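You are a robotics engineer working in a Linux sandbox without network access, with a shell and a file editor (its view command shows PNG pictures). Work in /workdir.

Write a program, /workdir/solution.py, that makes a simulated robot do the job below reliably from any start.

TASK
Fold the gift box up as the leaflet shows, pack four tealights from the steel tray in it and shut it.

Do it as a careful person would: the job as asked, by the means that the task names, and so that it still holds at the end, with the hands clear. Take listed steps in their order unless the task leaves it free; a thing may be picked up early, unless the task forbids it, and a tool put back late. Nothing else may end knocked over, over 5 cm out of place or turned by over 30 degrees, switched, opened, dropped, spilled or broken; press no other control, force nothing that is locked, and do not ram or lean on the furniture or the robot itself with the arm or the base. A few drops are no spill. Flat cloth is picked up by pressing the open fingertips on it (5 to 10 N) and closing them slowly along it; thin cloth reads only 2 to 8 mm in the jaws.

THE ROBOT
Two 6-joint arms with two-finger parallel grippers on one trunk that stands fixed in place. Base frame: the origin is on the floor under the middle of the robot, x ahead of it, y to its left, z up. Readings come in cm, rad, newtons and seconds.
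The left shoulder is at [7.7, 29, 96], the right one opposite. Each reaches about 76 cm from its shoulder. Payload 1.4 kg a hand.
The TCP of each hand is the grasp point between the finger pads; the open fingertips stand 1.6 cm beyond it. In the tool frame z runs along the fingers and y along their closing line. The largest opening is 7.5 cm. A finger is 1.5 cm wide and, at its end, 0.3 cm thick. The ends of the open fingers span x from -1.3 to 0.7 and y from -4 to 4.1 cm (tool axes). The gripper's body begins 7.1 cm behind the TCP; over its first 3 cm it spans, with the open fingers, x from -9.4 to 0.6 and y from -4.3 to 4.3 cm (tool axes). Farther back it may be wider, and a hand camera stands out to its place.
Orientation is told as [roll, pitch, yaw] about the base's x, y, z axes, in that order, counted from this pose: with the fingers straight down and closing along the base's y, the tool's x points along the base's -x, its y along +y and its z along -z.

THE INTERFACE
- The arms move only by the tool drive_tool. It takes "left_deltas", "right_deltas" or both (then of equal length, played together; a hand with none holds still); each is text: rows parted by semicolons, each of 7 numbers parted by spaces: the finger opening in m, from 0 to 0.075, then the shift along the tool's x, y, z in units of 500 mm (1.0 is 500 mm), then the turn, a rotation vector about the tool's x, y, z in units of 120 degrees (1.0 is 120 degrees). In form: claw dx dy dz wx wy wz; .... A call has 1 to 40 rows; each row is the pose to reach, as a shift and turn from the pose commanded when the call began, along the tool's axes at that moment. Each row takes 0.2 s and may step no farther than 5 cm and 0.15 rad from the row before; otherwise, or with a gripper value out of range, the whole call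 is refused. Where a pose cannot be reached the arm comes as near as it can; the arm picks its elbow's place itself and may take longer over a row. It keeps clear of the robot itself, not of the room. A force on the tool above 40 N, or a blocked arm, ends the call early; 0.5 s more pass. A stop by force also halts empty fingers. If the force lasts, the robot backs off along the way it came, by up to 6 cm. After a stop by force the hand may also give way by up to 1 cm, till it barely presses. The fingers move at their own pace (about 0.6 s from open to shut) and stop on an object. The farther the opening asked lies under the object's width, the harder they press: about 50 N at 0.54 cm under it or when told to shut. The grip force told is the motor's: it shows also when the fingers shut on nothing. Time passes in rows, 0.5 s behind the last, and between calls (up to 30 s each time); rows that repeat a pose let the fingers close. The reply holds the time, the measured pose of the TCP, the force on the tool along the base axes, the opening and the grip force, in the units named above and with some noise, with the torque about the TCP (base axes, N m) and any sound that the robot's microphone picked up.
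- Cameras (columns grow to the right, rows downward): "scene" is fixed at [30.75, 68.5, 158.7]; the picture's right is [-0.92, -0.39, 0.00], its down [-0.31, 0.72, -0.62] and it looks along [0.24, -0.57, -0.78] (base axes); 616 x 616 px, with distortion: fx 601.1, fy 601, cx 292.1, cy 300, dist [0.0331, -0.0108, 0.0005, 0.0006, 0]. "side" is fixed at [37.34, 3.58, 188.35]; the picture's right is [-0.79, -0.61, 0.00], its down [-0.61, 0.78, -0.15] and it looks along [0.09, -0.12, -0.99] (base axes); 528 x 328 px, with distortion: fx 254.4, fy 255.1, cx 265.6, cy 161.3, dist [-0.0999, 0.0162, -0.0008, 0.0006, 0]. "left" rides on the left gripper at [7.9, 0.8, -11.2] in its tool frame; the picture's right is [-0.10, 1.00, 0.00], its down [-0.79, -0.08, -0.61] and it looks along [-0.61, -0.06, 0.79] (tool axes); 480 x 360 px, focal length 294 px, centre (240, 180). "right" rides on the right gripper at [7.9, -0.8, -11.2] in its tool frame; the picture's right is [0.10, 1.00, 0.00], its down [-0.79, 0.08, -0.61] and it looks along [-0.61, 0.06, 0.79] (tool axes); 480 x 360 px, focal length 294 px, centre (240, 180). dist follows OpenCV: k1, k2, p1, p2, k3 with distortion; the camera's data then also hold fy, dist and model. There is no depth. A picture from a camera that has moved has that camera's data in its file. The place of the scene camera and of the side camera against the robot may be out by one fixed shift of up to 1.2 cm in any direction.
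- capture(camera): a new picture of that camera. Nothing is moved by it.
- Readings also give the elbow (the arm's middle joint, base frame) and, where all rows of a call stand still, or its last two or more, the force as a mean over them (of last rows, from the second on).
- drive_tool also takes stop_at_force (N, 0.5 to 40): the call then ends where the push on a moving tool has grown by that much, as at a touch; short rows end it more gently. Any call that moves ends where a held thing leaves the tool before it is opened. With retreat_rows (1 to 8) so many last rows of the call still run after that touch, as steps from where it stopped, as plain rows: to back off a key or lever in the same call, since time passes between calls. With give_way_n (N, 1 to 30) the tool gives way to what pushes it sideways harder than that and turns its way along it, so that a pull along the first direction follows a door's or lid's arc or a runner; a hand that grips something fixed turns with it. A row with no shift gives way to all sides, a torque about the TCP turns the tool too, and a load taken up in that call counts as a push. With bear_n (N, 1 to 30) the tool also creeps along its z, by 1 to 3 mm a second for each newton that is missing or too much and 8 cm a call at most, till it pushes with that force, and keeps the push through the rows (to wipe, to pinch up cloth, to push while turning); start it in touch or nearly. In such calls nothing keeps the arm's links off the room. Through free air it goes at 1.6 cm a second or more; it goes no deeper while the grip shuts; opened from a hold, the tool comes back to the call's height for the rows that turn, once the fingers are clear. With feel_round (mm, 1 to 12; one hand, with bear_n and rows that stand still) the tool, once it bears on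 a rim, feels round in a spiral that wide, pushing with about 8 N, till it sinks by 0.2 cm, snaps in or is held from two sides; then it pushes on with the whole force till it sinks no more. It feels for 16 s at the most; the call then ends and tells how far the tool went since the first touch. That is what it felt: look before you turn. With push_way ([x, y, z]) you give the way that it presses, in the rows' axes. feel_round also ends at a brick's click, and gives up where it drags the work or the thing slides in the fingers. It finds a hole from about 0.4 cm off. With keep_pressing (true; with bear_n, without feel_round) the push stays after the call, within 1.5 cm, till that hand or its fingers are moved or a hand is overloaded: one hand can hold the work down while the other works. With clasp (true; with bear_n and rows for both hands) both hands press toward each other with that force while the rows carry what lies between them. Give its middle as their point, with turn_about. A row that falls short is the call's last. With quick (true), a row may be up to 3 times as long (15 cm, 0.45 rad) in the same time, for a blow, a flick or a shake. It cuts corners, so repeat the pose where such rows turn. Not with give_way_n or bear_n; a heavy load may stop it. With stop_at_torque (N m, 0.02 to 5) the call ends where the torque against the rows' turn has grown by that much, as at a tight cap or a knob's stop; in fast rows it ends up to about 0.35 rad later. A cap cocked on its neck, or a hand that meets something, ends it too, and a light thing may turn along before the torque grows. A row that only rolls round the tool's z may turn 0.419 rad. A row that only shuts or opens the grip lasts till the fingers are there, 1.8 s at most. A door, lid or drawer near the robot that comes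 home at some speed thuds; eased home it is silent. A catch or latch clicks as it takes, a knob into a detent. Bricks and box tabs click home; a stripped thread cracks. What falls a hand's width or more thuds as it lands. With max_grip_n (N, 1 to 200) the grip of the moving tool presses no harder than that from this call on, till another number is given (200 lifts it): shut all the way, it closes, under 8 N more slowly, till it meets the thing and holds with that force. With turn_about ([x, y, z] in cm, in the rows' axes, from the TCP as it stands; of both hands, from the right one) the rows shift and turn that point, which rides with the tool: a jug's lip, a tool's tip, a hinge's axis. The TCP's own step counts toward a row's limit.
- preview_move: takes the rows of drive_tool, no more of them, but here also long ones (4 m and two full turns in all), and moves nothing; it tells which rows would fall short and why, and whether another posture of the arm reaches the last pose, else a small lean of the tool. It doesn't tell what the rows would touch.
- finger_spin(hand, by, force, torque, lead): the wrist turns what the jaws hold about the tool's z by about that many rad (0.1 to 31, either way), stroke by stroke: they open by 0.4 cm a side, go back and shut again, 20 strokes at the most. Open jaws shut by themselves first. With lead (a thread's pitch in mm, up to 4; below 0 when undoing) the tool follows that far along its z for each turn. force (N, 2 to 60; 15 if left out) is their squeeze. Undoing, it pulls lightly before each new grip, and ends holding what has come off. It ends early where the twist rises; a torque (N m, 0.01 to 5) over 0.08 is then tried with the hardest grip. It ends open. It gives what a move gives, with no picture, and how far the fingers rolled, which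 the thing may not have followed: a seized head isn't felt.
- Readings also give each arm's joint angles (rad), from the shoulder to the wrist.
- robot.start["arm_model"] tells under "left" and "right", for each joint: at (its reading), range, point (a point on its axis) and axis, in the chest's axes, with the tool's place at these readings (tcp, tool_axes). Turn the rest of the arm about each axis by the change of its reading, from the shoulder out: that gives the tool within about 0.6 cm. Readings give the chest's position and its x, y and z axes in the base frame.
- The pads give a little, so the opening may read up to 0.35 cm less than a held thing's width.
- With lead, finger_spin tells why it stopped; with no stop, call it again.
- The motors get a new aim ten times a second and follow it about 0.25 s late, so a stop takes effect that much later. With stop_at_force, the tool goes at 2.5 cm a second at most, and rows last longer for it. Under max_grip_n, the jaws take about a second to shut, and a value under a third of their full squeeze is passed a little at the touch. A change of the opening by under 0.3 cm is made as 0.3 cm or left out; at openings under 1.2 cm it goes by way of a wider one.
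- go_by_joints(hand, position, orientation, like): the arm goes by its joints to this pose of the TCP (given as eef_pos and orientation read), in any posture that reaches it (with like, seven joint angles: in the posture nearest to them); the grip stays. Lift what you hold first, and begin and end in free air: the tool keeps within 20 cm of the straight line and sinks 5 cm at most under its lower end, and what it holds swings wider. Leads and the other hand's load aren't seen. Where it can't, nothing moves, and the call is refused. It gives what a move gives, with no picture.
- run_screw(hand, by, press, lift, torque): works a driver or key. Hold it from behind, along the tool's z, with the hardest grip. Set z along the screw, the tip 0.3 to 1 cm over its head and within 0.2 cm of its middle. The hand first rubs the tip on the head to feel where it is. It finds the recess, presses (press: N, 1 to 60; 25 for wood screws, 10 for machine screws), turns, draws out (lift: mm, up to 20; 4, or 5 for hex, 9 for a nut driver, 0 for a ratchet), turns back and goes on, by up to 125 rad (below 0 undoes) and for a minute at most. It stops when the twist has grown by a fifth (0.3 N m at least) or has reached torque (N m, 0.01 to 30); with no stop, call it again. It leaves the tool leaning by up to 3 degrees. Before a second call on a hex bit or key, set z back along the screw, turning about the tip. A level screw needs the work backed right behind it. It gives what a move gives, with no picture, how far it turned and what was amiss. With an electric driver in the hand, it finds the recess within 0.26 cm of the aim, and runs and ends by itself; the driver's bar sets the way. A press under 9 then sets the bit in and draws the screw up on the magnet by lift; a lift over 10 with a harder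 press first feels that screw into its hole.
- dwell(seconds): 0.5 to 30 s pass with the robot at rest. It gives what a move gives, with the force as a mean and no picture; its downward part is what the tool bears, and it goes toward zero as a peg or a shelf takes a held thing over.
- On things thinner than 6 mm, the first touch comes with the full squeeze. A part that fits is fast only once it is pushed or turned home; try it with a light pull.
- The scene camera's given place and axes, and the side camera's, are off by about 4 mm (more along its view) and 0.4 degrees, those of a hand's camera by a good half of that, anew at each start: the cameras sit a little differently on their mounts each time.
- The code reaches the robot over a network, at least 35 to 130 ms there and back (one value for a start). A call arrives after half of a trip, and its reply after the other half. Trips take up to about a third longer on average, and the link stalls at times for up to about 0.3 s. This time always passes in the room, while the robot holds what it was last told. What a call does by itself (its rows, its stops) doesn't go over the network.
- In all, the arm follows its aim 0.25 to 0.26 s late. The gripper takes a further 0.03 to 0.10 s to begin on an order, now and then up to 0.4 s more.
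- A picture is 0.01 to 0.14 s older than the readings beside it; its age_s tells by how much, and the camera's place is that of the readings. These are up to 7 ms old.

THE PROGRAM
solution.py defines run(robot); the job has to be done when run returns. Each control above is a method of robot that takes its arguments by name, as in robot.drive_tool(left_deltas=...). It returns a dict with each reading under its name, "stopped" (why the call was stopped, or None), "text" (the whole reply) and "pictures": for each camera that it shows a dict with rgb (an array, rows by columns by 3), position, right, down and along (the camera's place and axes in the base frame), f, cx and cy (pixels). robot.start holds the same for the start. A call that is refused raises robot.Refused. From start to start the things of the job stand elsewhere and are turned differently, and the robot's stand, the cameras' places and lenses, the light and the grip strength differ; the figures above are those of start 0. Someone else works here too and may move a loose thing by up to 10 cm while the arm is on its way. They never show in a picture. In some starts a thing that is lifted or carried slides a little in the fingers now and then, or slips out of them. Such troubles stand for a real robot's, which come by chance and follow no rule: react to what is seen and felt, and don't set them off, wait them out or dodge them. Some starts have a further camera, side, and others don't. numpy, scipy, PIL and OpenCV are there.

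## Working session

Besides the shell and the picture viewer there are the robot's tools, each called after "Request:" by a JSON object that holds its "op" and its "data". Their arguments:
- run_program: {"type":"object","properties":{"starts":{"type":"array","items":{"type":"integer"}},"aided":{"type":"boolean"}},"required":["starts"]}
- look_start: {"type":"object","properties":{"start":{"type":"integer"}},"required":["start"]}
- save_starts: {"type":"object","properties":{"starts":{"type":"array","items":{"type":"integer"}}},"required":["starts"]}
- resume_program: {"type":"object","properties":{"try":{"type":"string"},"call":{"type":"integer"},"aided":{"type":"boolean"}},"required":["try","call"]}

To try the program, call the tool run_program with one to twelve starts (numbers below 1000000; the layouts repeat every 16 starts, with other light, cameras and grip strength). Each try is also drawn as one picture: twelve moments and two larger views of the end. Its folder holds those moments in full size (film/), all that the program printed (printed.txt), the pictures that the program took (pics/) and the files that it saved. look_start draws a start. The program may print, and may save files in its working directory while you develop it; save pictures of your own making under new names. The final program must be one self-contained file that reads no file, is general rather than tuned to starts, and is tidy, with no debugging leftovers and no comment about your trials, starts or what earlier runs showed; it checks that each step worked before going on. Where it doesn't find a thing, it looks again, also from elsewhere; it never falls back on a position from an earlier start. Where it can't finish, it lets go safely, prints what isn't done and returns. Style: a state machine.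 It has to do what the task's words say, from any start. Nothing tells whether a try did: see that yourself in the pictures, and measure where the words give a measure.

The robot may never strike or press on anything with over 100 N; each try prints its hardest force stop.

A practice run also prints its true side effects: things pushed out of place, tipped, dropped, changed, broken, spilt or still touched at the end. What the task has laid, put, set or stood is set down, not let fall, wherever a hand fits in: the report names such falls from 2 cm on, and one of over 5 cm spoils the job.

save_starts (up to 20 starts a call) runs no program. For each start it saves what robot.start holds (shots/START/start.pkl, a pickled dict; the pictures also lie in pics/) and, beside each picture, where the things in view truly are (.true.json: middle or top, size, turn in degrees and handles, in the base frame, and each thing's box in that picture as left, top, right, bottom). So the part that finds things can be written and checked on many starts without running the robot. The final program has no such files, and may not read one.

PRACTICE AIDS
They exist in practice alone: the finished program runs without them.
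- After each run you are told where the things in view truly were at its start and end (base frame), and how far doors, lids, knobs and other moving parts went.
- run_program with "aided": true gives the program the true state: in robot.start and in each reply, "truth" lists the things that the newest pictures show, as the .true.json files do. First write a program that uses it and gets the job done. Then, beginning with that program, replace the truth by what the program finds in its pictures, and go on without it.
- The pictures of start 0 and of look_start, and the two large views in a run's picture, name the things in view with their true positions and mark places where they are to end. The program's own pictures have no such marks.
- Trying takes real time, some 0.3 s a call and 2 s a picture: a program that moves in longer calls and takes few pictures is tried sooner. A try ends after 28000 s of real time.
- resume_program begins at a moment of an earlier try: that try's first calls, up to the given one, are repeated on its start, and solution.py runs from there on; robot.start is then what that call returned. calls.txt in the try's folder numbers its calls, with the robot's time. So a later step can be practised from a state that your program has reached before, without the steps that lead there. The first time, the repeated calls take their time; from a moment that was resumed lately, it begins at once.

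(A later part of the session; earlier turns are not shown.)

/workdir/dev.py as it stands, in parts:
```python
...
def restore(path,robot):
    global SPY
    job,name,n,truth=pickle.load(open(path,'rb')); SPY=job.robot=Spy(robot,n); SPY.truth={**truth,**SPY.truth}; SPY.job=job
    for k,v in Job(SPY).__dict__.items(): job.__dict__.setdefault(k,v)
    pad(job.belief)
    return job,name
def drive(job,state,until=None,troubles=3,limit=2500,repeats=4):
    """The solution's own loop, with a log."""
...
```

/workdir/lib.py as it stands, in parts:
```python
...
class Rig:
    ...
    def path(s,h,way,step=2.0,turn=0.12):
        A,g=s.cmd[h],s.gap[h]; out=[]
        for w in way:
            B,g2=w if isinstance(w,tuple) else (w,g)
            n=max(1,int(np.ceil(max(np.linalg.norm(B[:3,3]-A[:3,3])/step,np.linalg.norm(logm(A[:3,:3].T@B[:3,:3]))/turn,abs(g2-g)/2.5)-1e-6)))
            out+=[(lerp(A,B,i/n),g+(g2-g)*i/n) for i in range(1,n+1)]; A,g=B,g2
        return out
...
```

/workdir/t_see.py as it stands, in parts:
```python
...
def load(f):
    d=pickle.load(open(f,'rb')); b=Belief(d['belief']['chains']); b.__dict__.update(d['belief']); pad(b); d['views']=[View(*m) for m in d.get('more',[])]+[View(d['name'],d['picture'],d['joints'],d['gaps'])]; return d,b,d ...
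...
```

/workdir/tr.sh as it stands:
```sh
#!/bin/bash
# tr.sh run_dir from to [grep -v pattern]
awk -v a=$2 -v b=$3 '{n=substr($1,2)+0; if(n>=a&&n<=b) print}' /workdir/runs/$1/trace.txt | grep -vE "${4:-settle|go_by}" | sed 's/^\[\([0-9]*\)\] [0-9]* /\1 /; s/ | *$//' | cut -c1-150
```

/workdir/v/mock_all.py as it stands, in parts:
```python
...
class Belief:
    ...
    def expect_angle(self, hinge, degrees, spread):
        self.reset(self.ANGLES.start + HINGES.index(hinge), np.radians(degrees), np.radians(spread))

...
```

View /workdir/v/m.png

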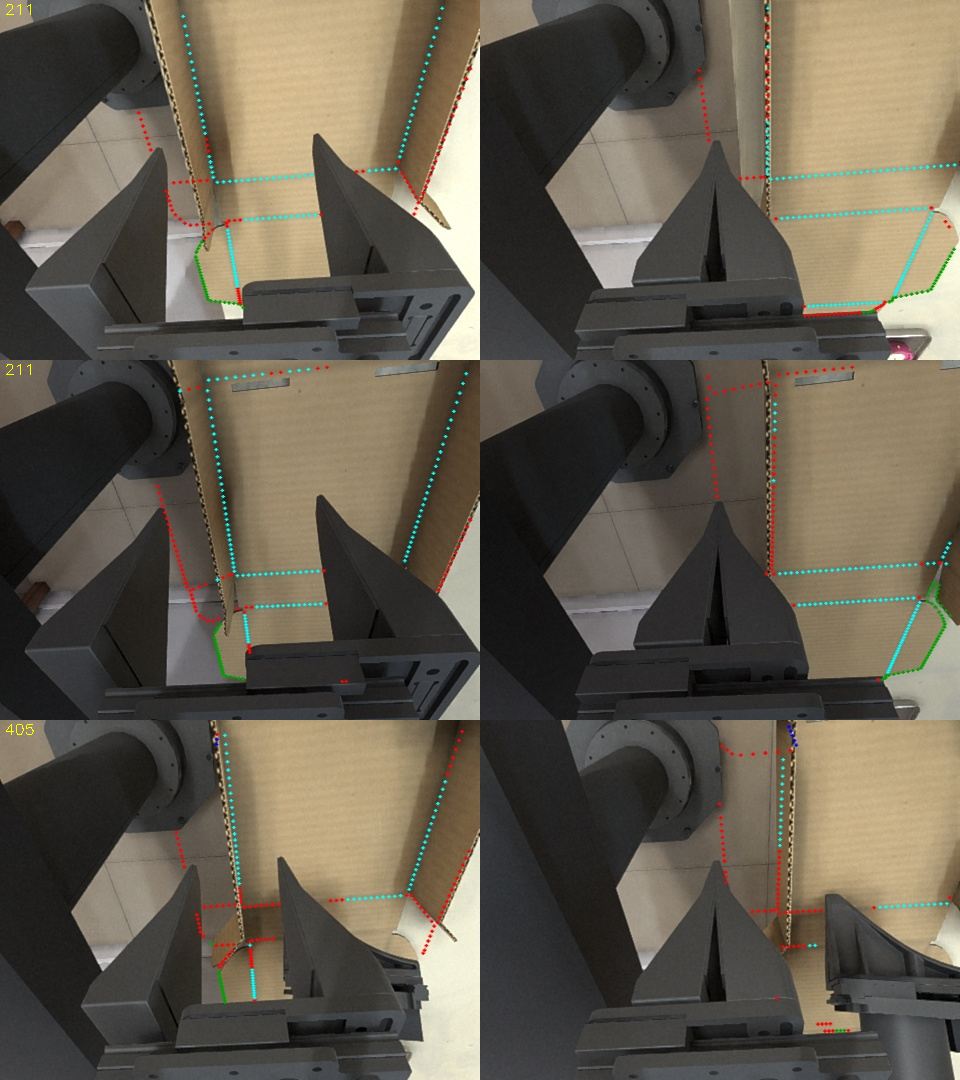

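```bash
cd /workdir; sed -n 1,150p src/c_pictures.py
```

```text
# ---------------------------------------------------------------- pictures

# Kinds of edges: card before the table, card before card, the dark cut face, and a crease.
FREE, BACKED, CUT, CREASE = range(4)
TWIN_CREASES = [NAMES.index("rim"), NAMES.index("inner")]  # too close together to be told apart


class View:
    """A picture with its lens, and the arm readings that go with it."""

    def __init__(self, name, picture, joints, gaps):
        self.name, self.joints, self.gaps, self.slot = name, joints, gaps, 0
        self.rgb = picture["rgb"]
        axes = np.c_[picture["right"], picture["down"], picture["along"]]
        self.told = pose(Rotation.from_matrix(axes).as_matrix(), picture["position"])
        self.focal = np.array([picture["f"], picture.get("fy", picture["f"])])
        self.centre = np.array([picture["cx"], picture["cy"]]) - 0.5
        self.dist = picture.get("dist")
        light = np.log(cv2.GaussianBlur(self.rgb.astype(np.float32), (0, 0), 0.7) + 8)
        # Red over blue, red over green and brightness, all as logarithms.
        self.tones = np.dstack([light[..., 0] - light[..., 2], light[..., 0] - light[..., 1],
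                                light.mean(-1)])
        self.card = self.card_tone()

    def card_tone(self):
        tones = self.tones.reshape(-1, 3)[::7]
        warm, red, bright = tones.T
        brown = (warm > 0.25) & (warm < 0.85) & (red > 0.08) & (red < 0.33) & (bright > 4.3)
        if brown.sum() < 30:
            return np.array([0.48, 0.18, 5.0])
        tone = np.array([np.percentile(warm[brown], 70, method="nearest"), 0, 0])
        for _ in range(3):
            tone = np.median(tones[brown & (np.abs(warm - tone[0]) < 0.09)], 0)
        return tone

    def is_card(self, tones):
        warm, red, bright = np.moveaxis(tones - self.card, -1, 0)
        return (warm > -0.15) & (warm < 0.35) & (np.abs(red - 0.02) < 0.11) & (bright > -1.3)

    def card_or_table(self, tones):
        """1 for card, -1 for anything else that is as bright, 0 for what is dark."""
        return np.where(self.is_card(tones), 1.0, -1.0 * (tones[..., 2] > self.card[2] - 0.4))

    def is_finger(self, tones):
        warm, _, bright = np.moveaxis(tones - self.card, -1, 0)
        return (bright < -0.55) & (warm < -0.15)

    def distortion(self, xy):
        k1, k2, p1, p2, k3 = self.dist
        x, y = xy[..., 0], xy[..., 1]
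        r = np.minimum(x * x + y * y, 3.0)
        gain = k1 * r + k2 * r ** 2 + k3 * r ** 3
        return np.stack([x * gain + 2 * p1 * x * y + p2 * (r + 2 * x * x),
                         y * gain + p1 * (r + 2 * y * y) + 2 * p2 * x * y], -1)

    def project(self, camera, points):
        local = apply(inverse(camera), points)
        xy = local[..., :2] / np.maximum(local[..., 2:], 1e-3)
        if self.dist is not None:
            xy = xy + self.distortion(xy)
        return np.where(local[..., 2:] > 1, xy * self.focal + self.centre, -1e4)

    def rays(self, camera, pixels):
        seen = xy = (np.asarray(pixels, float) - self.centre) / self.focal
        if self.dist is not None:
            for _ in range(8):
                xy = seen - self.distortion(xy)
        return xy @ camera[:3, :2].T + camera[:3, 2]

    def inside(self, pixels, margin=4):
        size = np.array(self.rgb.shape[1::-1])
        return ((pixels > margin) & (pixels < size - 1 - margin)).all(-1)

    def sample(self, pixels):
        pixels = pixels.astype(np.float32)
        return cv2.remap(self.tones, pixels[..., 0], pixels[..., 1], cv2.INTER_LINEAR,
                         borderMode=cv2.BORDER_REPLICATE)

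    def chart(self, camera, grid):
        """The tones at a grid of points, and which of those lie in the picture."""
        pixels = self.project(camera, grid)
        return self.sample(pixels), self.inside(pixels)

    def card_edges(self, camera, poses):
        """The card's edges and creases that should show: points, pixels, outward normals in the
        picture, panel indices, kinds, and pixels per cm."""
        parts = [(apply(poses[name], panel.samples), panel.tangents @ poses[name][:3, :3].T,
                  np.tile(poses[name][:3, 2], (len(panel.samples), 1)), panel.on_crease,
                  np.full(len(panel.samples), i)) for i, (name, panel) in enumerate(PANELS.items())]
        parts = [np.concatenate(part) for part in zip(*parts)]
        shown = self.inside(self.project(camera, parts[0]), 6)
        points, tangents, faces, creased, index = (part[shown] for part in parts)
        sight, outward = points - camera[:3, 3], np.cross(tangents, faces)
        scales = self.focal[0] / (sight @ camera[:3, 2])
        facing = -(sight * outward).sum(1) / np.linalg.norm(np.cross(sight, tangents), axis=1)
        from_above = (sight * faces).sum(1) < 0
        cut = ~creased & (facing * CARD * scales > 1.6)
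        height = np.select([cut, creased & from_above], [0.5, 1], from_above != (facing > 0))
        points = points + faces * CARD * height[:, None]
        pixels = self.project(camera, points)
        along = self.project(camera, points + 0.05 * tangents) - pixels
        along /= np.linalg.norm(along, axis=1)[:, None] + 1e-9
        normals = np.c_[-along[:, 1], along[:, 0]] * np.where(from_above, 1, -1)[:, None]
        steps = np.array([np.where(cut, 0, np.where(creased, -0.3 * scales, -1)),
                          np.full(len(cut), 2.5), np.full(len(cut), 5.0)])
        probes = (pixels + steps[..., None] * normals).reshape(-1, 2)
        hit, depth = (a.reshape(3, -1) for a in first_hits(poses, camera[:3, 3], self.rays(camera, probes)))
        kinds = np.select([
            (hit[0] != index) | (depth[0] < self.focal[0] / scales - 1.5),
            cut & (hit[1] != PARENTS[index]) & ((hit[2] < 0) | (depth[2] > depth[0] + 0.6) | (hit[2] == index)),
            (hit[1] < 0) & (hit[2] < 0),
            (hit[1] >= 0) & (hit[2] >= 0) & (depth[1] > depth[0] + 2),
            creased & from_above & (hit[2] == PARENTS[index]) & (scales > 6) & ~np.isin(index, TWIN_CREASES)],
            [-1, CUT, FREE, BACKED, CREASE], -1)
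        keep = kinds >= 0
        keep[keep] = ~self.is_finger(self.sample((pixels - 3 * normals)[None, keep])[0]) if keep.any() else []
        return [a[keep] for a in (points, pixels, normals, index, kinds, scales)]

    def find_edges(self, pixels, normals, kinds, scales, reach):
        """How far along its normal each edge is found, and whether it is found."""
        steps = np.arange(-reach - 12, reach + 12.01, 0.5)
        lines = pixels[:, None] + steps[:, None] * normals[:, None]
        along = (np.c_[-normals[:, 1], normals[:, 0]] * np.clip(0.15 * scales, 0.75, 3)[:, None])[:, None]
        tones = sum(self.sample(lines + k * along) for k in (-2, -1, 0, 1, 2)) / 5
        rows, middle = np.arange(len(pixels))[:, None], np.arange(24, len(steps) - 24)

        def at(offset):
            return tones[rows, middle + np.round(2 * np.reshape(offset, (-1, 1))).astype(int)]

        near, far, change = (at(-3) + at(-2)) / 2, (at(3) + at(2)) / 2, at(1) - at(-1)
        onto_table = (self.is_card(near) & (near[..., 0] - far[..., 0] > 0.1)
                      & (far[..., 2] > self.card[2] - 0.7))
        width = np.clip(np.where(kinds == CUT, 0.27, 0.45) * scales, 2.5, 12)
        before, after = at(-width), at(width)
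        dip = (np.minimum(before, after) - (at(-width / 3) + at(0) + at(width / 3)) / 3)[..., 2]
        score = np.choose(kinds[:, None], [
            onto_table * (np.maximum(change[..., 2], -0.5 * change[..., 2]) + 0.5 * (near - far)[..., 0]
                          - 0.3 * change[..., 0]),
            (self.is_card(near) & self.is_card(far)) * np.abs(change[..., 2]) * 1.4,
            (self.is_card(before) | self.is_card(after)) * dip * 0.7,
            (self.is_card(before) & self.is_card(after) & (dip < 0.3)) * dip * 3])
        steps = steps[middle]
        best = np.argmax(score * (1 - 0.4 * (steps / reach) ** 2), 1)
        peak = np.clip(best, 1, len(steps) - 2)
        a, b, c = (score[rows[:, 0], peak + k] for k in (-1, 0, 1))
        fine = np.clip(0.5 * (c - a) / np.maximum(2 * b - a - c, 1e-6), -0.5, 0.5)
        return steps[peak] + 0.5 * fine, (best == peak) & (b > 0.1)
```

```bash
cd /workdir; cat > /tmp/z.py <<'EOF'
import sys; sys.path.insert(0,'/workdir')
from t_see import *
ims=[]
for f,box in (('runs/084_start7/looks/211.pkl',(140,40,260,200)),('runs/084_start9/looks/211.pkl',(130,0,250,160)),('runs/084_start3/looks/187.pkl',None),('runs/084_start13/looks/208.pkl',None)):
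    d,b,v=load(f); v=d['views'][0]
    if box:
        ims.append(cv2.resize(v.rgb[box[1]:box[3],box[0]:box[2],::-1],(480,640),interpolation=cv2.INTER_CUBIC)[:360])
        print(v.card,[v.tones[r,c]-v.card for r,c in ((150,100),(200,60),(220,120),(260,380))])
    else: ims.append(v.rgb[:,:,::-1])
cv2.imwrite('v/m.png',np.vstack([np.hstack(ims[:2]),np.hstack(ims[2:])]))
EOF
python /tmp/z.py; sed -n 150,235p src/c_pictures.py
```

```text
[0.37 0.12 5.15] [array([-0.22, -0.06, -0.16], dtype=float32), array([-0.19, -0.05, -0.16], dtype=float32), array([-0.3 , -0.09, -0.8 ], dtype=float32), array([-0.28, -0.1 , -1.32], dtype=float32)]
[0.34 0.11 4.88] [array([-0.19, -0.04, -0.27], dtype=float32), array([-0.13, -0.02, -0.41], dtype=float32), array([-0.32, -0.1 , -0.96], dtype=float32), array([-0.25, -0.07, -1.48], dtype=float32)]

    def on_level(self, camera, pixels, height):
        """Where the pixels' rays meet a level plane."""
        rays = self.rays(camera, pixels)
        return camera[:3, 3] + rays * (height - camera[2, 3]) / np.minimum(rays[..., 2:], -0.05)

    def find_tealights(self, camera, height):
        """The middles of pale discs of wax in pink rings, the wax lying at that height."""
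        warm, red, _ = np.moveaxis(self.tones, -1, 0)
        pink = (red > 0.4) & (red > warm + 0.03)
        labels, count = ndimage.label(ndimage.binary_fill_holes(pink) & ~pink)
        middles = []
        for i, window in enumerate(ndimage.find_objects(labels)):
            rows, columns = np.nonzero(labels[window] == i + 1)
            if len(rows) < 6:
                continue
            pixels = np.c_[columns + window[1].start, rows + window[0].start]
            points = self.on_level(camera, pixels, height)
            radii = 2 * np.sqrt(np.maximum(np.linalg.eigvalsh(np.cov(points[:, :2].T)), 0))
            if radii[0] > 0.65 * radii[1] and 0.8 < radii.mean() < 2.0:
                middles.append(points.mean(0))
        return middles

    def find_fingertip(self, expected):
        """The end of a dark finger that enters the picture from below, or None."""
        left, top = np.round(expected).astype(int) - 16
        bright = self.tones[top:top + 40, left:left + 33, 2]
        dark, ground = np.percentile(bright[-6:], 20), np.median(bright[:8])
        if ground - dark < 0.7 or bright[:5].min() < ground - 0.35:
            return None
        labels, _ = ndimage.label(np.exp(bright) < (np.exp(dark) + np.exp(ground)) / 2)
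        rows, columns = np.nonzero(labels == np.bincount(labels[-1][labels[-1] > 0]).argmax())
        end = columns[rows <= rows.min() + 3]
        if np.ptp(end) > 13:
            return None
        return np.array([left + end.mean(), top + rows.min() - 0.5])


# ---------------------------------------------------------------- finding shapes on the table

CELL = 0.5  # the side of a chart's cell
TRAY_SIZE, TRAY_HALF, TRAY_RIM, TRAY_FLOOR, WAX = (17.0, 19.0), 9.0, 1.2, 0.4, 2.1


def level_grid(middle, half, height):
    steps = np.arange(-round(half / CELL), round(half / CELL) + 1) * CELL
    x, y = np.meshgrid(middle[0] + steps, middle[1] + steps)
    return np.dstack([x, y, np.full_like(x, height)])


def stencil(polygons, half):
    """A chart that is 1 inside the polygons; their origin is its middle."""
    cells = round(half / CELL)
    chart = np.zeros((2 * cells + 1, 2 * cells + 1), np.float32)
    for polygon in polygons:
        corners = np.round((np.clip(polygon, -200, 200) / CELL + cells) * 8).astype(np.int32)
        cv2.fillConvexPoly(chart, corners, 1.0, shift=3)
    return chart


def best_match(pairs, turns):
    """The shift and turn at which patterns agree best with their charts, and how well."""
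    scores = 0
    for chart, pattern in pairs:
        middle = (len(pattern) // 2,) * 2
        scores = scores + np.array([cv2.matchTemplate(chart.astype(np.float32), cv2.warpAffine(
            pattern, cv2.getRotationMatrix2D(middle, -float(turn), 1), pattern.shape), cv2.TM_CCORR)
            for turn in turns])
    k, row, column = np.unravel_index(scores.argmax(), scores.shape)
    return (np.array([column, row]) - scores.shape[1] // 2) * CELL, turns[k], scores.max()


def find_tray(view, camera, near, table):
    """The pose of a rim of the tray's size, turned by under 45 degrees from `near`, or None."""
    tones, shown = view.chart(camera, level_grid(near[:2, 3], 28, table + TRAY_RIM))
    rough = cv2.morphologyEx(tones[..., 2], cv2.MORPH_GRADIENT, np.ones((2, 2), np.uint8))
    rough = np.minimum(rough / 0.3, 1)
    corners = np.array([(1, 1), (-1, 1), (-1, -1), (1, -1)])
    rim, outside, around = (stencil([corners * (np.array(TRAY_SIZE) / 2 + grown)], 16)
                            - stencil([corners * (np.array(TRAY_SIZE) / 2 + grown - 1)], 16)
                            for grown in (0.25, 1.75, 2.75))
    pattern = rim / rim.sum() - (outside + around) / (outside + around).sum()
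    offset, turn, score = best_match([(rough * shown, pattern)], np.arange(0, 180, 3))
    turn += 90 * round((azimuth(near[:, 0]) - turn) / 90)
    found = pose(rz(turn), [*near[:2, 3] + offset, table + TRAY_FLOOR])
    return found if score > 0.33 else None
```

View /workdir/v/m.png

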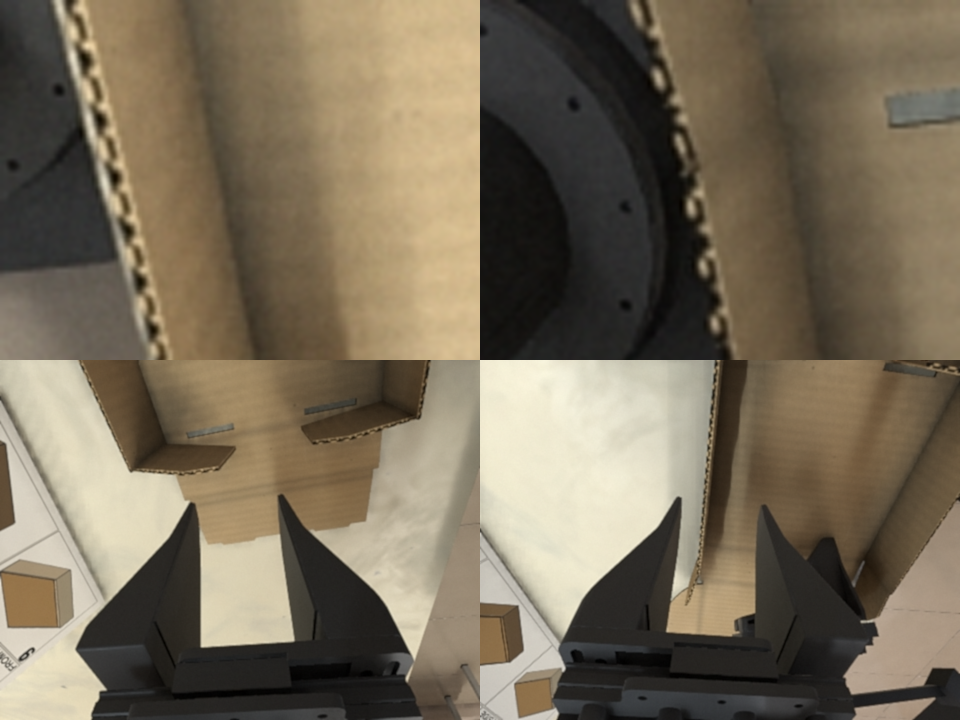

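```bash
cd /workdir; echo 0; ./tr.sh 084_start0 104 112 'settle|go_by|look'; ./tr.sh 084_start0 148 153 'settle|go_by|look';  ./tr.sh 084_start0 271 279 'settle|go_by|look'; echo 7; ./tr.sh 084_start7 84 105 'settle|go_by|look|release'; echo 9;  ./tr.sh 084_start9 83 104 'settle|go_by|look|release'; ./tr.sh 084_start9 163 168 'settle|go_by|look'; echo 2; for s in 2 3 13; do grep "kink_rim/nick" runs/084_start$s/trace.txt | grep -v settle| awk 'NR%3!=1' | head -4 | sed 's/^\[\([0-9]*\)\] [0-9]* [a-z_\/]*/\1 /'; done
```

```text
0
106 nick l -10.6,0.2,2.1 err -0.8,0.2,0.8 g7.5 N0 F2
108 nick l -10.4,0.1,-0.1 err -0.1,0.1,0.0 g5.0 N9 F15 |  | 43.1 21.3 179
109 nick l -10.0,-0.1,1.3 err -0.3,-0.1,-0.5 g4.3 N0 F3 |  | 43.0 21.3 180
110 nick/release l -5.4,0.1,8.6 err -0.2,0.1,0.1 g7.3 N0 F9 |  | 42.9 21.1 179
148 flatten l -6.4,-0.2,5.6 err 0.7,-0.2,-0.4 g7.5 N0 F8
151 flatten l -7.0,0.2,0.1 err 0.1,0.2,0.5 g7.5 N0 F12
152 flatten l -4.6,0.3,1.1 err -0.7,0.3,0.6 g1.5 N1 F1 | fe-=-0 s-=122 | 41.6 20.6 179
153 recover/let_go l -5.1,0.2,1.5 err -0.5,-0.1,0.4 g3.5 N0 F1 | s-=94 | 40.9 20.5 180
271 kink_rim/nick l 1.9,-15.8,1.2 err 0.4,-0.2,0.0 g7.5 N0 F3
274 kink_rim/nick l 1.6,-16.0,-0.1 err 0.1,0.0,-0.1 g6.3 N2 F14 |  | 43.4 6.3 -180
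275 kink_rim/nick l 1.6,-15.6,1.6 err 0.1,-0.0,-0.0 g5.5 N0 F3 | in=-1 fe-=112 s-=83 rim=3
276 kink_rim/nick l 1.6,-15.3,1.4 err 0.1,0.4,-0.2 g5.4 N0 F22 | fe-=113
277 nick/release l 1.3,-10.6,8.2 err -0.2,-0.1,-0.3 g7.3 N0 F4 | fe-=90 s-=86 | 43.4 6.2 -179
7
84 nick l -10.1,0.4,1.6 err -0.5,0.4,-0.0 g4.2 N9 F5 | s-=34 | 39.4 21.8 -180
85 nick l -8.9,0.5,1.2 err 0.6,0.5,-0.4 g4.2 N9 F23 | s-=48
90 nick l -9.1,-0.0,1.2 err 0.7,-0.0,-0.0 g7.5 N0 F3 | s-=10 | 39.3 21.6 -179 tilt 1
93 nick l -10.5,0.1,-0.0 err -0.2,0.1,0.0 g4.8 N0 F17 | bk=2 s-=9 | 39.3 21.6 -180 tilt 9
94 nick l -9.1,0.2,1.0 err 0.7,0.2,-0.8 g4.0 N0 F20 | bk=0 fr=1 s-=14 | 39.2 21.6 -180
99 nick l -9.3,-0.2,1.1 err 0.5,-0.2,-0.1 g7.5 N0 F3 | s-=11 | 39.2 21.4 180 tilt 3
102 nick l -10.6,-0.0,0.0 err -0.3,-0.0,0.1 g4.8 N0 F17 | bk=2 s-=8 | 39.3 21.4 179 tilt 8
103 nick l -9.2,0.1,1.0 err 0.7,0.1,-0.8 g4.1 N0 F20 | bk=0 s-=14 | 39.2 21.4 179
9
83 nick l -10.1,0.4,1.5 err -0.5,0.4,-0.1 g4.0 N10 F3 | s-=34 | 41.4 21.6 180
84 nick l -8.9,0.2,1.3 err 0.6,0.2,-0.3 g4.0 N10 F24 | s-=48
89 nick l -9.1,0.0,1.3 err 0.6,0.0,0.1 g7.5 N0 F4 | s-=12 | 41.2 21.6 180 tilt 1
92 nick l -11.0,0.1,-0.0 err -0.7,0.1,0.0 g4.7 N0 F16 | bk=1 s-=4 | 41.7 21.8 178 tilt 4
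93 nick l -9.9,0.1,0.9 err 0.5,0.1,-0.7 g3.8 N0 F18 | bk=0 s-=13 | 41.6 21.8 178
98 nick l -9.2,0.2,1.3 err 0.5,0.2,0.0 g7.5 N0 F3 | s-=11 | 41.8 21.7 177 tilt 1
101 nick l -10.5,-0.0,-0.1 err -0.2,-0.0,0.0 g4.8 N0 F17 | bk=2 s-=7 | 41.9 21.8 177 tilt 7
102 nick l -9.5,0.2,1.0 err 0.4,0.2,-0.7 g4.0 N0 F18 | bk=0 fr=1 s-=13 | 41.7 21.8 177
163 flatten l -6.5,-0.1,5.7 err 0.6,-0.1,-0.3 g7.5 N0 F7
166 flatten l -7.1,-0.1,-0.1 err -0.0,-0.1,0.3 g7.5 N0 F12
167 flatten l -5.2,-0.1,1.5 err -1.2,-0.1,1.2 g1.5 N1 F4 | be-=-3 fe-=-3 s-=135 | 43.7 21.3 173
168 recover/let_go l -5.4,-0.1,1.6 err -0.1,-0.0,0.1 g3.5 N1 F5 | be-=-2 fe-=-2 s-=118 | 43.5 21.3 173
2
197  r -1.8,-16.2,0.0 err -0.3,-0.1,0.1 g6.1 N0 F13 |  | 36.1 -5.3 -3
198  r -1.7,-15.6,1.5 err -0.2,0.2,-0.2 g5.2 N0 F18 | in=2 fe+=99 s+=89 rim=10 | 36.2 -5.0 -3
210  r -1.8,-16.2,-0.0 err -0.3,-0.1,0.1 g6.3 N1 F13 |  | 36.2 -5.2 -3
211  r -1.6,-15.7,1.6 err -0.1,0.1,-0.1 g5.6 N2 F19 | in=14 fe+=105 s+=90 rim=25 | 36.2 -5.1 -3
207  l 1.7,-16.0,-0.1 err 0.2,0.0,-0.1 g6.2 N0 F15 |  | 36.7 8.0 -179
208  l 1.6,-15.4,1.4 err 0.1,0.3,-0.2 g5.5 N0 F18 | fe-=100 s-=89 | 36.7 7.9 -179
220  l 1.6,-16.0,-0.2 err 0.1,0.0,-0.1 g6.0 N0 F11 |  | 36.7 8.1 -179
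221  l 1.7,-15.8,1.5 err 0.2,-0.2,0.1 g5.3 N0 F5 | in=-1 fe-=95 s-=88 rim=4 | 36.7 7.9 -179
228  r -1.8,-16.1,-0.0 err -0.3,-0.0,0.0 g6.2 N2 F13 |  | 37.6 -5.1 -2
229  r -1.7,-15.7,1.4 err -0.2,-0.1,-0.2 g5.4 N0 F18 | in=-1 fe+=101 s+=90 rim=4 | 37.6 -5.0 -2
241  r -1.7,-16.0,-0.1 err -0.2,0.0,0.0 g6.3 N1 F14 |  | 37.6 -5.2 -2
242  r -1.6,-15.5,1.4 err -0.1,0.1,-0.2 g5.6 N2 F18 | in=14 fe+=106 s+=90 rim=25 | 37.6 -5.1 -2
```

```bash
cd /workdir; grep -E "^   \[(138|140|142)\]" runs/084_start11/log.txt | cut -c1-260; ./tr.sh 084_start11 134 143 'xx'; grep -E "^   \[(133|141|230|231|232)\]" runs/084_start5/log.txt | cut -c1-260; ./tr.sh 084_start5 131 136 'xx';  ./tr.sh 084_start5 219 232 'xx'; ./tr.sh 084_start7 346 362 'look'; ./tr.sh 084_start11 104 107 'xx'
```

```text
   [138] work_at/carry !! ["left hand out of reach, approached as far as the arm can: row 6 (row 6: the arm would meet the robot's body; short by 1.2 cm and 0.0 rad)"]
   [140] carry/settle !! ["left hand out of reach, approached as far as the arm can: row 1 (row 1: the arm would meet the robot's body; short by 2.6 cm and 0.035 rad)"]
   [142] work_at/carry !! ["left hand out of reach, approached as far as the arm can: row 1 (row 1: the arm would meet the robot's body; short by 4.2 cm and 0.035 rad)"]
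134 approach/rise l -12.5,0.2,10.8 err -0.5,0.2,-0.2 g0.0 N44 F2
135 approach/swing go_by l 8.7,3.5,10.0 err 20.7,3.5,-1.0 g0.0 N44 F5
136 carry/approach l 8.1,4.0,10.2 err -0.0,-0.0,0.2 g4.0 N0 F4
138 work_at/carry l 10.3,3.7,6.1 err 1.4,-0.3,4.5 g4.0 N0 F3
139 carry/settle l 10.1,3.8,5.5 err 1.3,-0.2,3.8 g4.0 N0 F3
140 carry/settle l 10.0,3.8,5.5 err 1.2,-0.2,3.8 g4.0 N0 F2
141 carry/grip l 10.1,3.8,5.4 err 1.2,-0.2,3.7 g0.0 N20 F2
142 work_at/carry l 10.1,3.8,5.4 err 4.3,-15.9,3.6 g0.0 N19 F2
143 recover/let_go l 10.0,3.8,5.4 err -0.0,0.0,0.0 g2.0 N0 F2
   [133] fold_up/nick !! ["left hand out of reach, approached as far as the arm can: row 2 (row 2: the arm would meet the robot's body; short by 0.9 cm and 0.035 rad)"]
   [141] fold_up/scoop !! ["left hand out of reach, approached as far as the arm can: row 3 (row 3: the arm would meet the robot's body; short by 0.3 cm and 0.0 rad)"]
   [230] approach/swing !! ['the right forearm leant on something, up to 15 N', 'stopped (right hand): the arm was blocked (hand on something outside)']
   [231] recover/let_go !! ['the right forearm leant on something, up to 8 N']
   [232] recover/let_go !! ['right hand out of reach, approached as far as the arm can: row 1 (row 1: the arm would meet the other arm; short by 1.9 cm and 0.07 rad)']
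131 nick/settle l 10.0,-0.0,1.1 err 0.3,-0.0,-0.1 g7.5 N0 F2
132 nick l 10.9,0.2,-0.2 err 0.6,0.2,-0.1 g4.9 N8 F13 |  | 36.7 6.5 180
133 nick l 11.1,0.1,-0.3 err 0.8,0.1,-1.9 g4.8 N8 F15
134 nick/release l 11.5,0.0,-0.1 err 6.3,0.0,-8.6 g4.9 N0 F20 | s+=12 | 36.6 6.5 180
136 look l 13.1,-1.6,6.6 err 1.4,-1.6,-1.9 g0.0 N39 F5 |  | 36.6 6.6 180
219 approach/swing go_by l 9.2,-2.2,11.1 err 6.9,8.0,-3.0 g4.0 N0 F4
220 right_wall/approach l 8.3,-2.0,11.0 err -0.2,-0.0,-0.0 g4.0 N0 F4
221 fold_front_ears/right_wall l 8.2,-2.7,3.2 err 0.7,-0.7,0.0 g4.0 N0 F4
222 fold_front_ears/right_wall l 6.4,-2.1,3.1 err 0.1,-0.1,-0.1 g4.0 N0 F5 | s+=86
223 fold_front_ears/right_wall l 6.2,-2.0,3.1 err 0.5,-0.0,-0.1 g4.0 N0 F5 | s+=90
224 right_wall/wait dwell
225 fold_front_ears/right_wall l 7.5,-1.8,10.1 err -0.4,0.2,0.1 g4.0 N0 F2 | s+=87
227 right_wall/look l 12.7,-2.8,10.1 err 0.5,-0.8,0.1 g0.0 N37 F5
229 approach/rise l 12.4,-1.6,11.2 err -0.2,0.0,0.2 g0.0 N37 F3
230 approach/swing go_by l -2.3,1.0,12.1 err -14.8,2.7,1.1 g0.0 N36 F3
231 recover/let_go l -2.4,1.1,12.5 err -0.1,0.1,0.4 g2.0 N0 F4 |  | 37.5 6.1 -179
232 recover/let_go r 3.4,6.2,0.8 err -0.0,-0.2,0.2 g0.4 N0 F2 |  | 37.4 6.1 -179
348 fold_front_ears/fold_ear l 8.3,-12.9,1.1 err 0.6,-0.0,-0.1 g4.0 N0 F2 | s+=81
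349 fold_ear/settle l 7.6,-12.9,1.2 err -0.1,-0.0,-0.0 g4.0 N0 F2
350 fold_front_ears/fold_ear l 5.1,-12.8,1.2 err -0.0,0.0,0.0 g4.0 N0 F3
351 fold_front_ears/fold_ear l 3.3,-12.2,1.2 err -0.2,-0.1,0.0 g4.0 N0 F4
352 fold_front_ears/fold_ear l 2.3,-10.7,1.2 err -0.0,-0.1,-0.0 g4.0 N0 F5
353 fold_front_ears/fold_ear l 1.9,-8.9,1.2 err -0.0,-0.1,0.0 g4.0 N0 F4
354 fold_front_ears/fold_ear l 3.3,-7.3,1.1 err 0.1,-0.1,-0.1 g1.6 N0 F3
355 fold_front_ears/fold_ear l 4.5,-6.0,1.2 err -0.1,0.0,0.0 g0.0 N39 F3 |  | 36.7 8.8 -178
356 fold_front_ears/fold_ear l 6.0,-4.5,1.2 err -0.0,0.1,0.0 g0.0 N39 F4 |  | 36.7 8.8 -177
357 fold_front_ears/fold_ear l 6.1,-4.6,1.1 err 0.0,-0.0,-0.1 g0.0 N39 F2
358 fold_ear/wait dwell
359 fold_front_ears/fold_ear l 1.3,-8.2,10.5 err -0.5,0.2,0.3 g4.0 N0 F2
104 scoop l -9.8,0.1,0.2 err 0.6,0.1,-0.4 g3.3 N4 F6
105 scoop l -7.2,0.0,1.7 err 0.9,0.0,-1.1 g0.2 N56 F7 | s-=82 | 36.9 21.6 178 tilt 4
106 scoop l -4.5,-0.2,0.9 err 1.6,-0.2,-1.0 g0.3 N57 F10 | s-=130 | 34.5 21.9 178 tilt 2
107 recover/let_go l -4.8,-0.2,1.2 err -0.3,0.0,0.3 g2.3 N2 F1 | s-=106 | 34.1 22.0 178
```

```bash
cd /workdir; ls runs/084_start2/cp | tail -3; cat > solution.py <<'EOF'
import sys; sys.path.insert(0,'/workdir')
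import dev
def run(robot):
    job,_=dev.restore('/workdir/runs/084_start2/cp/270_raise_front_wall.pkl',robot)
    job.belief.expect_angle('rim',47,3); job.belief.expect_angle('inner',2,3)
    dev.drive(job,job.roll_front_wall,troubles=2,repeats=3)
EOF
```

```text
228_raise_front_wall.pkl
241_raise_front_wall.pkl
270_raise_front_wall.pkl
```

Request:
{"op": "resume_program", "data": {"try": "runs/084_start2", "call": 270, "aided": true}}

```text
start 2: the program ran to its end; ended at 959 s after 353 calls; force stops 0; side effects: none; picture: runs/085_start2/film.png
truly, at the start (base frame, cm): gift box middle [32.5, 18.7, 74.1], turned 6.0 degrees; tealight middle [30.2, -35.4, 75.4], turned 116.0 degrees; gift box inside top [32.5, 18.9, 74.3], turned 6.0 degrees; tealight middle [38.9, -37.6, 75.4], turned 76.0 degrees; tealight middle [40.9, -29.6, 75.4], turned 96.0 degrees; tealight middle [32.2, -27.4, 75.4], turned 136.0 degrees; steel tray middle [35.5, -32.5, 74.6], turned -104.0 degrees; gift box inner wall middle [34.3, 2.3, 74.1], turned to 0.0 degrees (shut 90.0, open 0.0); gift box left front ear middle [23.3, 6.4, 74.1], turned to -0.0 degrees (shut 90.0, open 0.0); gift box wall top middle [34.0, 5.0, 74.1], turned to -0.0 degrees (shut 90.0, open 0.0); gift box front wall middle [33.7, 7.7, 74.1], turned to -0.0 degrees (shut 90.0, open 0.0); gift box left side middle [22.0, 17.6, 74.1], turned to -0.0 degrees (shut 90.0, open 0.0); gift box right front ear middle [44.3, 8.7, 74.1], turned to -0.0 degrees (shut 90.0, open 0.0); gift box right side middle [43.0, 19.9, 74.1], turned to 0.0 degrees (shut 90.0, open 0.0); leaflet middle [61.3, 8.7, 87.3], turned -106.0 degrees; gift box left back ear middle [20.8, 28.5, 74.1], turned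 to 0.0 degrees (shut 90.0, open 0.0)
truly, at the end (base frame, cm): gift box middle [35.5, -7.4, 74.1], turned -2.0 degrees; tealight middle [31.3, -10.6, 75.3], turned -162.0 degrees; gift box inside top [35.5, -7.2, 74.3], turned -2.0 degrees; tealight middle [32.7, -2.9, 75.3], turned 168.0 degrees; tealight middle [38.1, -10.3, 75.3], turned -124.0 degrees; tealight middle [38.8, -3.5, 75.3], turned -151.0 degrees; steel tray middle [36.6, -32.2, 74.6], turned -101.0 degrees; gift box wall top middle [35.3, -15.7, 79.0], turned to 80.8 degrees (shut 90.0, open 0.0); gift box front wall middle [35.3, -16.0, 76.6], turned to 89.5 degrees (shut 90.0, open 0.0); gift box inner wall middle [35.3, -15.3, 76.7], turned to 98.3 degrees (shut 90.0, open 0.0); gift box lid flap middle [35.3, -15.0, 76.3], turned to 87.2 degrees (shut 90.0, open 0.0); gift box right front ear middle [40.5, -15.8, 76.6], turned to 89.6 degrees (shut 90.0, open 0.0); gift box lid middle [35.5, -6.8, 78.6], turned to 92.9 degrees (shut 90.0, open 0.0); gift box left side middle [27.3, -7.1, 76.6], turned to 89.5 degrees (shut 90.0, open 0.0); gift box left lid wing middle [28.0, -6.9, 76.8], turned to 96.5 degrees (shut 90.0, open 0.0); gift box right lid wing middle [43.0, -7.3, 76.8], turned to 97.3 degrees (shut 90.0, open 0.0)
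truly, parts that move: gift box inner wall turns from 90 (shut) to 0 (open) degrees: 0 at the start, -1.3 to 101.9 on the way, 98.3 at the end; gift box left front ear turns from 90 (shut) to 0 (open) degrees: -0 at the start, -27.2 to 146.9 on the way, 89.6 at the end; gift box wall top turns from 90 (shut) to 0 (open) degrees: -0 at the start, -0 to 98.5 on the way, 80.8 at the end; gift box front wall turns from 90 (shut) to 0 (open) degrees: -0 at the start, -0.1 to 90.7 on the way, 89.5 at the end; gift box left side turns from 90 (shut) to 0 (open) degrees: -0 at the start, -0 to 148.1 on the way, 89.5 at the end; gift box right front ear turns from 90 (shut) to 0 (open) degrees: -0 at the start, -30.8 to 157 on the way, 89.6 at the end; gift box right side turns from 90 (shut) to 0 (open) degrees: 0 at the start, 0 to 149.4 on the way, 89.5 at the end; gift box left back ear turns from 90 (shut) to 0 (open) degrees: 0 at the start, -27.5 to 152 on the way, 90 at the end
```

View /workdir/runs/085_start2/film.png

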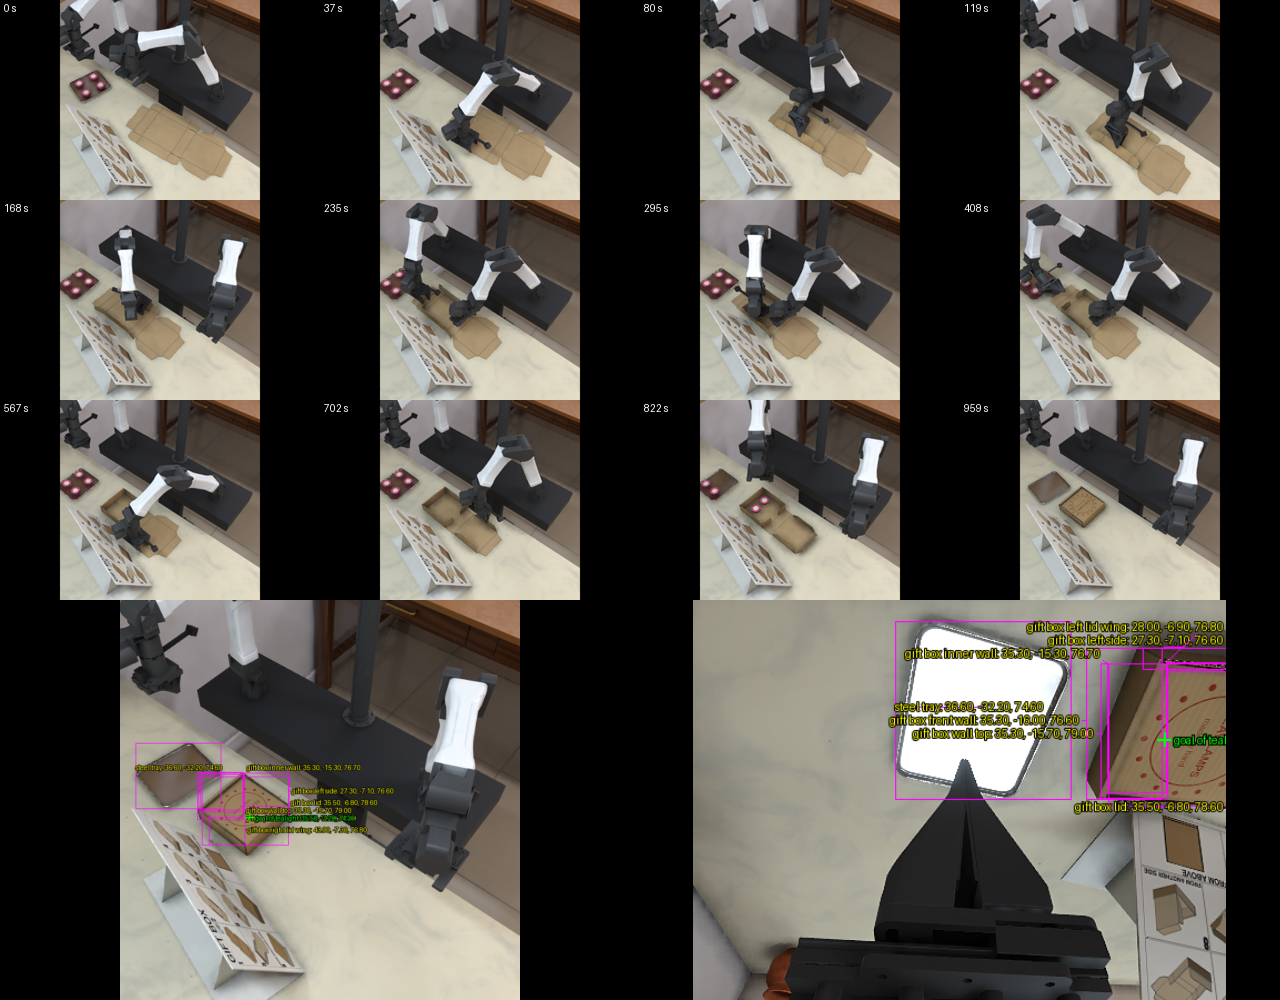

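```bash
cd /workdir; cut -c1-170 runs/085_start2/log.txt | sed 's/~[0-9]*//g' | grep -v "| *$"
```

```text
== roll_front_wall (call 270, t 426, real 0)
[273] tuck_front ri 73/96 x2 box -0.4 -0.4 -0 z0.2 | fr=54(51) rim=48(47) s+=84(88) fe+=89(89?) be+=-12(-12) s-=82(86) fe-=84(84) be-=-1(-9)*
   [287] roll_front_wall/tuck_front !! ['stopped in row 2 (right hand): the held thing left the tool']
[295] tuck_front ri 146/166 x1 box -0.5 -0.2 0 z0.2 | fr=88(90) rim=90(80) in=90(100) fe-=83(90)* be-=-1(-9)*
== roll_front_wall (call 295, t 453, real 53)
== fold_back_ears (call 295, t 453, real 53)
[300] hold_front ri 107/109 x1 box -0.4 -0.2 0 z0.2 | fe-=83(90)* be-=-1(-9)*
   [304] fold_back_ears/hold_front !! ['heard: click, click']
[307] fold_ear le 156/133 x1 box 0.0 0.2 0 z0.2 | fe-=83(90)*
[322] fold_ear le 363/331 x14 box -0.3 0.2 -0 z0.2 | be+=87(87) s-=89(89) be-=-10(-9)
[340] fold_ear le 353/326 x14 box -0.2 0.2 0 z0.2 | be-=24(83)*
[354] fold_ear le 346/326 x14 box -0.2 0.2 0 z0.2 | be-=91(89)
== raise_wings (call 356, t 554, real 283)
[372] fold_up le 283/221 x1 box -0.3 0.4 0 z0.2 | w+=11(21)*
[381] fold_up le 275/225 x1 box -0.0 0.3 0 z0.2 | w+=35(36)
[392] fold_up le 235/197 x1 box 0.0 0.3 0 z0.2 | s+=89(89) w+=79(80)
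[402] fold_up le 257/192 x1 box -0.2 0.3 0 z0.2 | w+=97(98)
[409] fold_up le 265/255 x1 box -0.0 0.1 0 z0.2 | fr=93(90?)
   [414] fold_up/nick !! ['stopped in row 17 (left hand): the held thing left the tool']
[419] fold_up le 262/245 x1 box 0.3 0.2 1 z0.2 | w-=12(12)
[428] fold_up le 253/246 x1 box 0.3 0.2 0 z0.2 | w-=26(28)
   [432] fold_up/scoop !! ['stopped in row 12 (left hand): the held thing left the tool']
   [434] fold_up/scoop !! ['stopped in row 10 (left hand): the held thing left the tool']
[442] fold_up le 219/241 x1 box 0.1 0.2 -0 z0.2 | w-=71(71)
[451] fold_up le 209/225 x1 box 0.3 0.1 0 z0.2 | w-=96(97)
== raise_flap (call 451, t 725, real 565)
[467] fold_up le 283/263 x1 box -0.2 0.2 -0 z0.2 | fl=13(20)*
[479] fold_up le 270/261 x1 box -0.3 0.4 -1 z0.2 | fl=56(58)
== pack (call 479, t 768, real 637)
[484] lights_in_box ri 201/195 x1 box -0.0 0.3 -0 z0.2 | fr=88(90) rim=94(80)
[484] lights_in_box lights 0/4
[487] spare_tealight lights 4/4 0.3,0.3 0.4,0.4 0.2,0.4 0.2,0.5
[489] take_tealight lights 3/4 1.2,0.0 1.4,-0.1 1.5,0.2
[495] set_tealight lights 1/4 0.4,0.4
== pack (call 501, t 794, real 673)
[504] lights_in_box lights 1/4 -0.2,0.0
[507] spare_tealight lights 3/4 -0.0,0.1 -0.2,0.0 -0.2,0.1
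[509] take_tealight lights 3/4 -0.1,0.0 0.1,-0.0 -0.0,0.0
[515] set_tealight lights 1/4 0.4,0.2
== pack (call 521, t 819, real 704)
[524] lights_in_box lights 2/4 -0.1,0.2 -0.2,0.2
[527] spare_tealight lights 2/4 0.0,0.4 0.1,0.5
[529] take_tealight lights 2/4 0.8,0.2 0.6,0.3
[533] set_tealight ri 146/190 x2 box -0.1 0.0 1 z0.2 | w+=102(97?)
[533] set_tealight lights 1/4 -0.4,-0.5
== pack (call 538, t 841, real 733)
[541] lights_in_box ri 194/186 x1 box -0.1 0.1 0 z0.2 | be-=89(81)*
[541] lights_in_box lights 3/4 -0.0,-0.0 -0.1,-0.0 -0.1,-0.0
[544] spare_tealight lights 1/4 0.0,0.4
[546] take_tealight lights 1/4 0.3,0.1
[552] set_tealight ri 112/138 x2 box -0.1 0.1 0 z0.2 | fl=50(58?) be-=89(81)*
[552] set_tealight lights 1/4 -0.1,-0.1
== pack (call 557, t 866, real 765)
[560] lights_in_box ri 194/187 x1 box -0.1 0.1 0 z0.2 | s+=93(89) be-=88(81)*
[560] lights_in_box lights 4/4 0.0,-0.0 -0.1,-0.0 -0.1,0.0 -0.1,0.0
== raise_lid (call 560, t 868, real 768)
[563] stop_front ri 100/98 x1 box -0.1 0.1 0 z0.2 | be-=88(81)*
[567] lift_by_wing le 97/101 x2 box 0.4 0.5 0 z0.2 | fl=50(58)*
[578] lift_by_wing le 120/145 x6 box -0.1 0.2 -0 z0.2 | bk=7(0?) fl=51(57)*
== raise_lid (call 578, t 895, real 819)
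[581] sweep_lid le 126/147 x1 box -0.0 0.3 0 z0.2 | s+=89(89)
[586] sweep_lid le 81/76 x1 box -0.8 0.9 -0 z0.2 | rim=81(80) bk=44(0?) lid=8(12) be+=91(86?)
== raise_lid (call 586, t 912, real 852)
== shut_lid (call 586, t 912, real 852)
[593] close_lid ri 58/76 x6 box -0.0 0.3 0 z0.2 | bk=91(90) lid=63(63) fl=55(57)
[603] close_lid ri 74/64 x1 box -0.2 0.1 -0 z0.2 | lid=87(93) fl=69(87)*
== shut_lid (call 603, t 939, real 912)
== make_room (call 603, t 939, real 912)
== return_tray (call 603, t 939, real 912)
[607] tray 39.2 -39.3 0 true ([39.4, -38.9], -92.0)
[610] tray 39.2 -38.8 0 true ([39.4, -38.9], -92.0)
== return_tray (call 619, t 956, real 932)
[622] tray 36.5 -32.4 -12 true ([36.6, -32.2], -101.0)
== check (call 622, t 958, real 935)
END None call 623 t 959 real 936 bk=90 fr=90 in=98 be-=90 fe-=90 w-=96 s-=90 lid=93 fl=87 be+=90 fe+=90 w+=97 s+=90 rim=81 | 35.5 -7.4 -2
```

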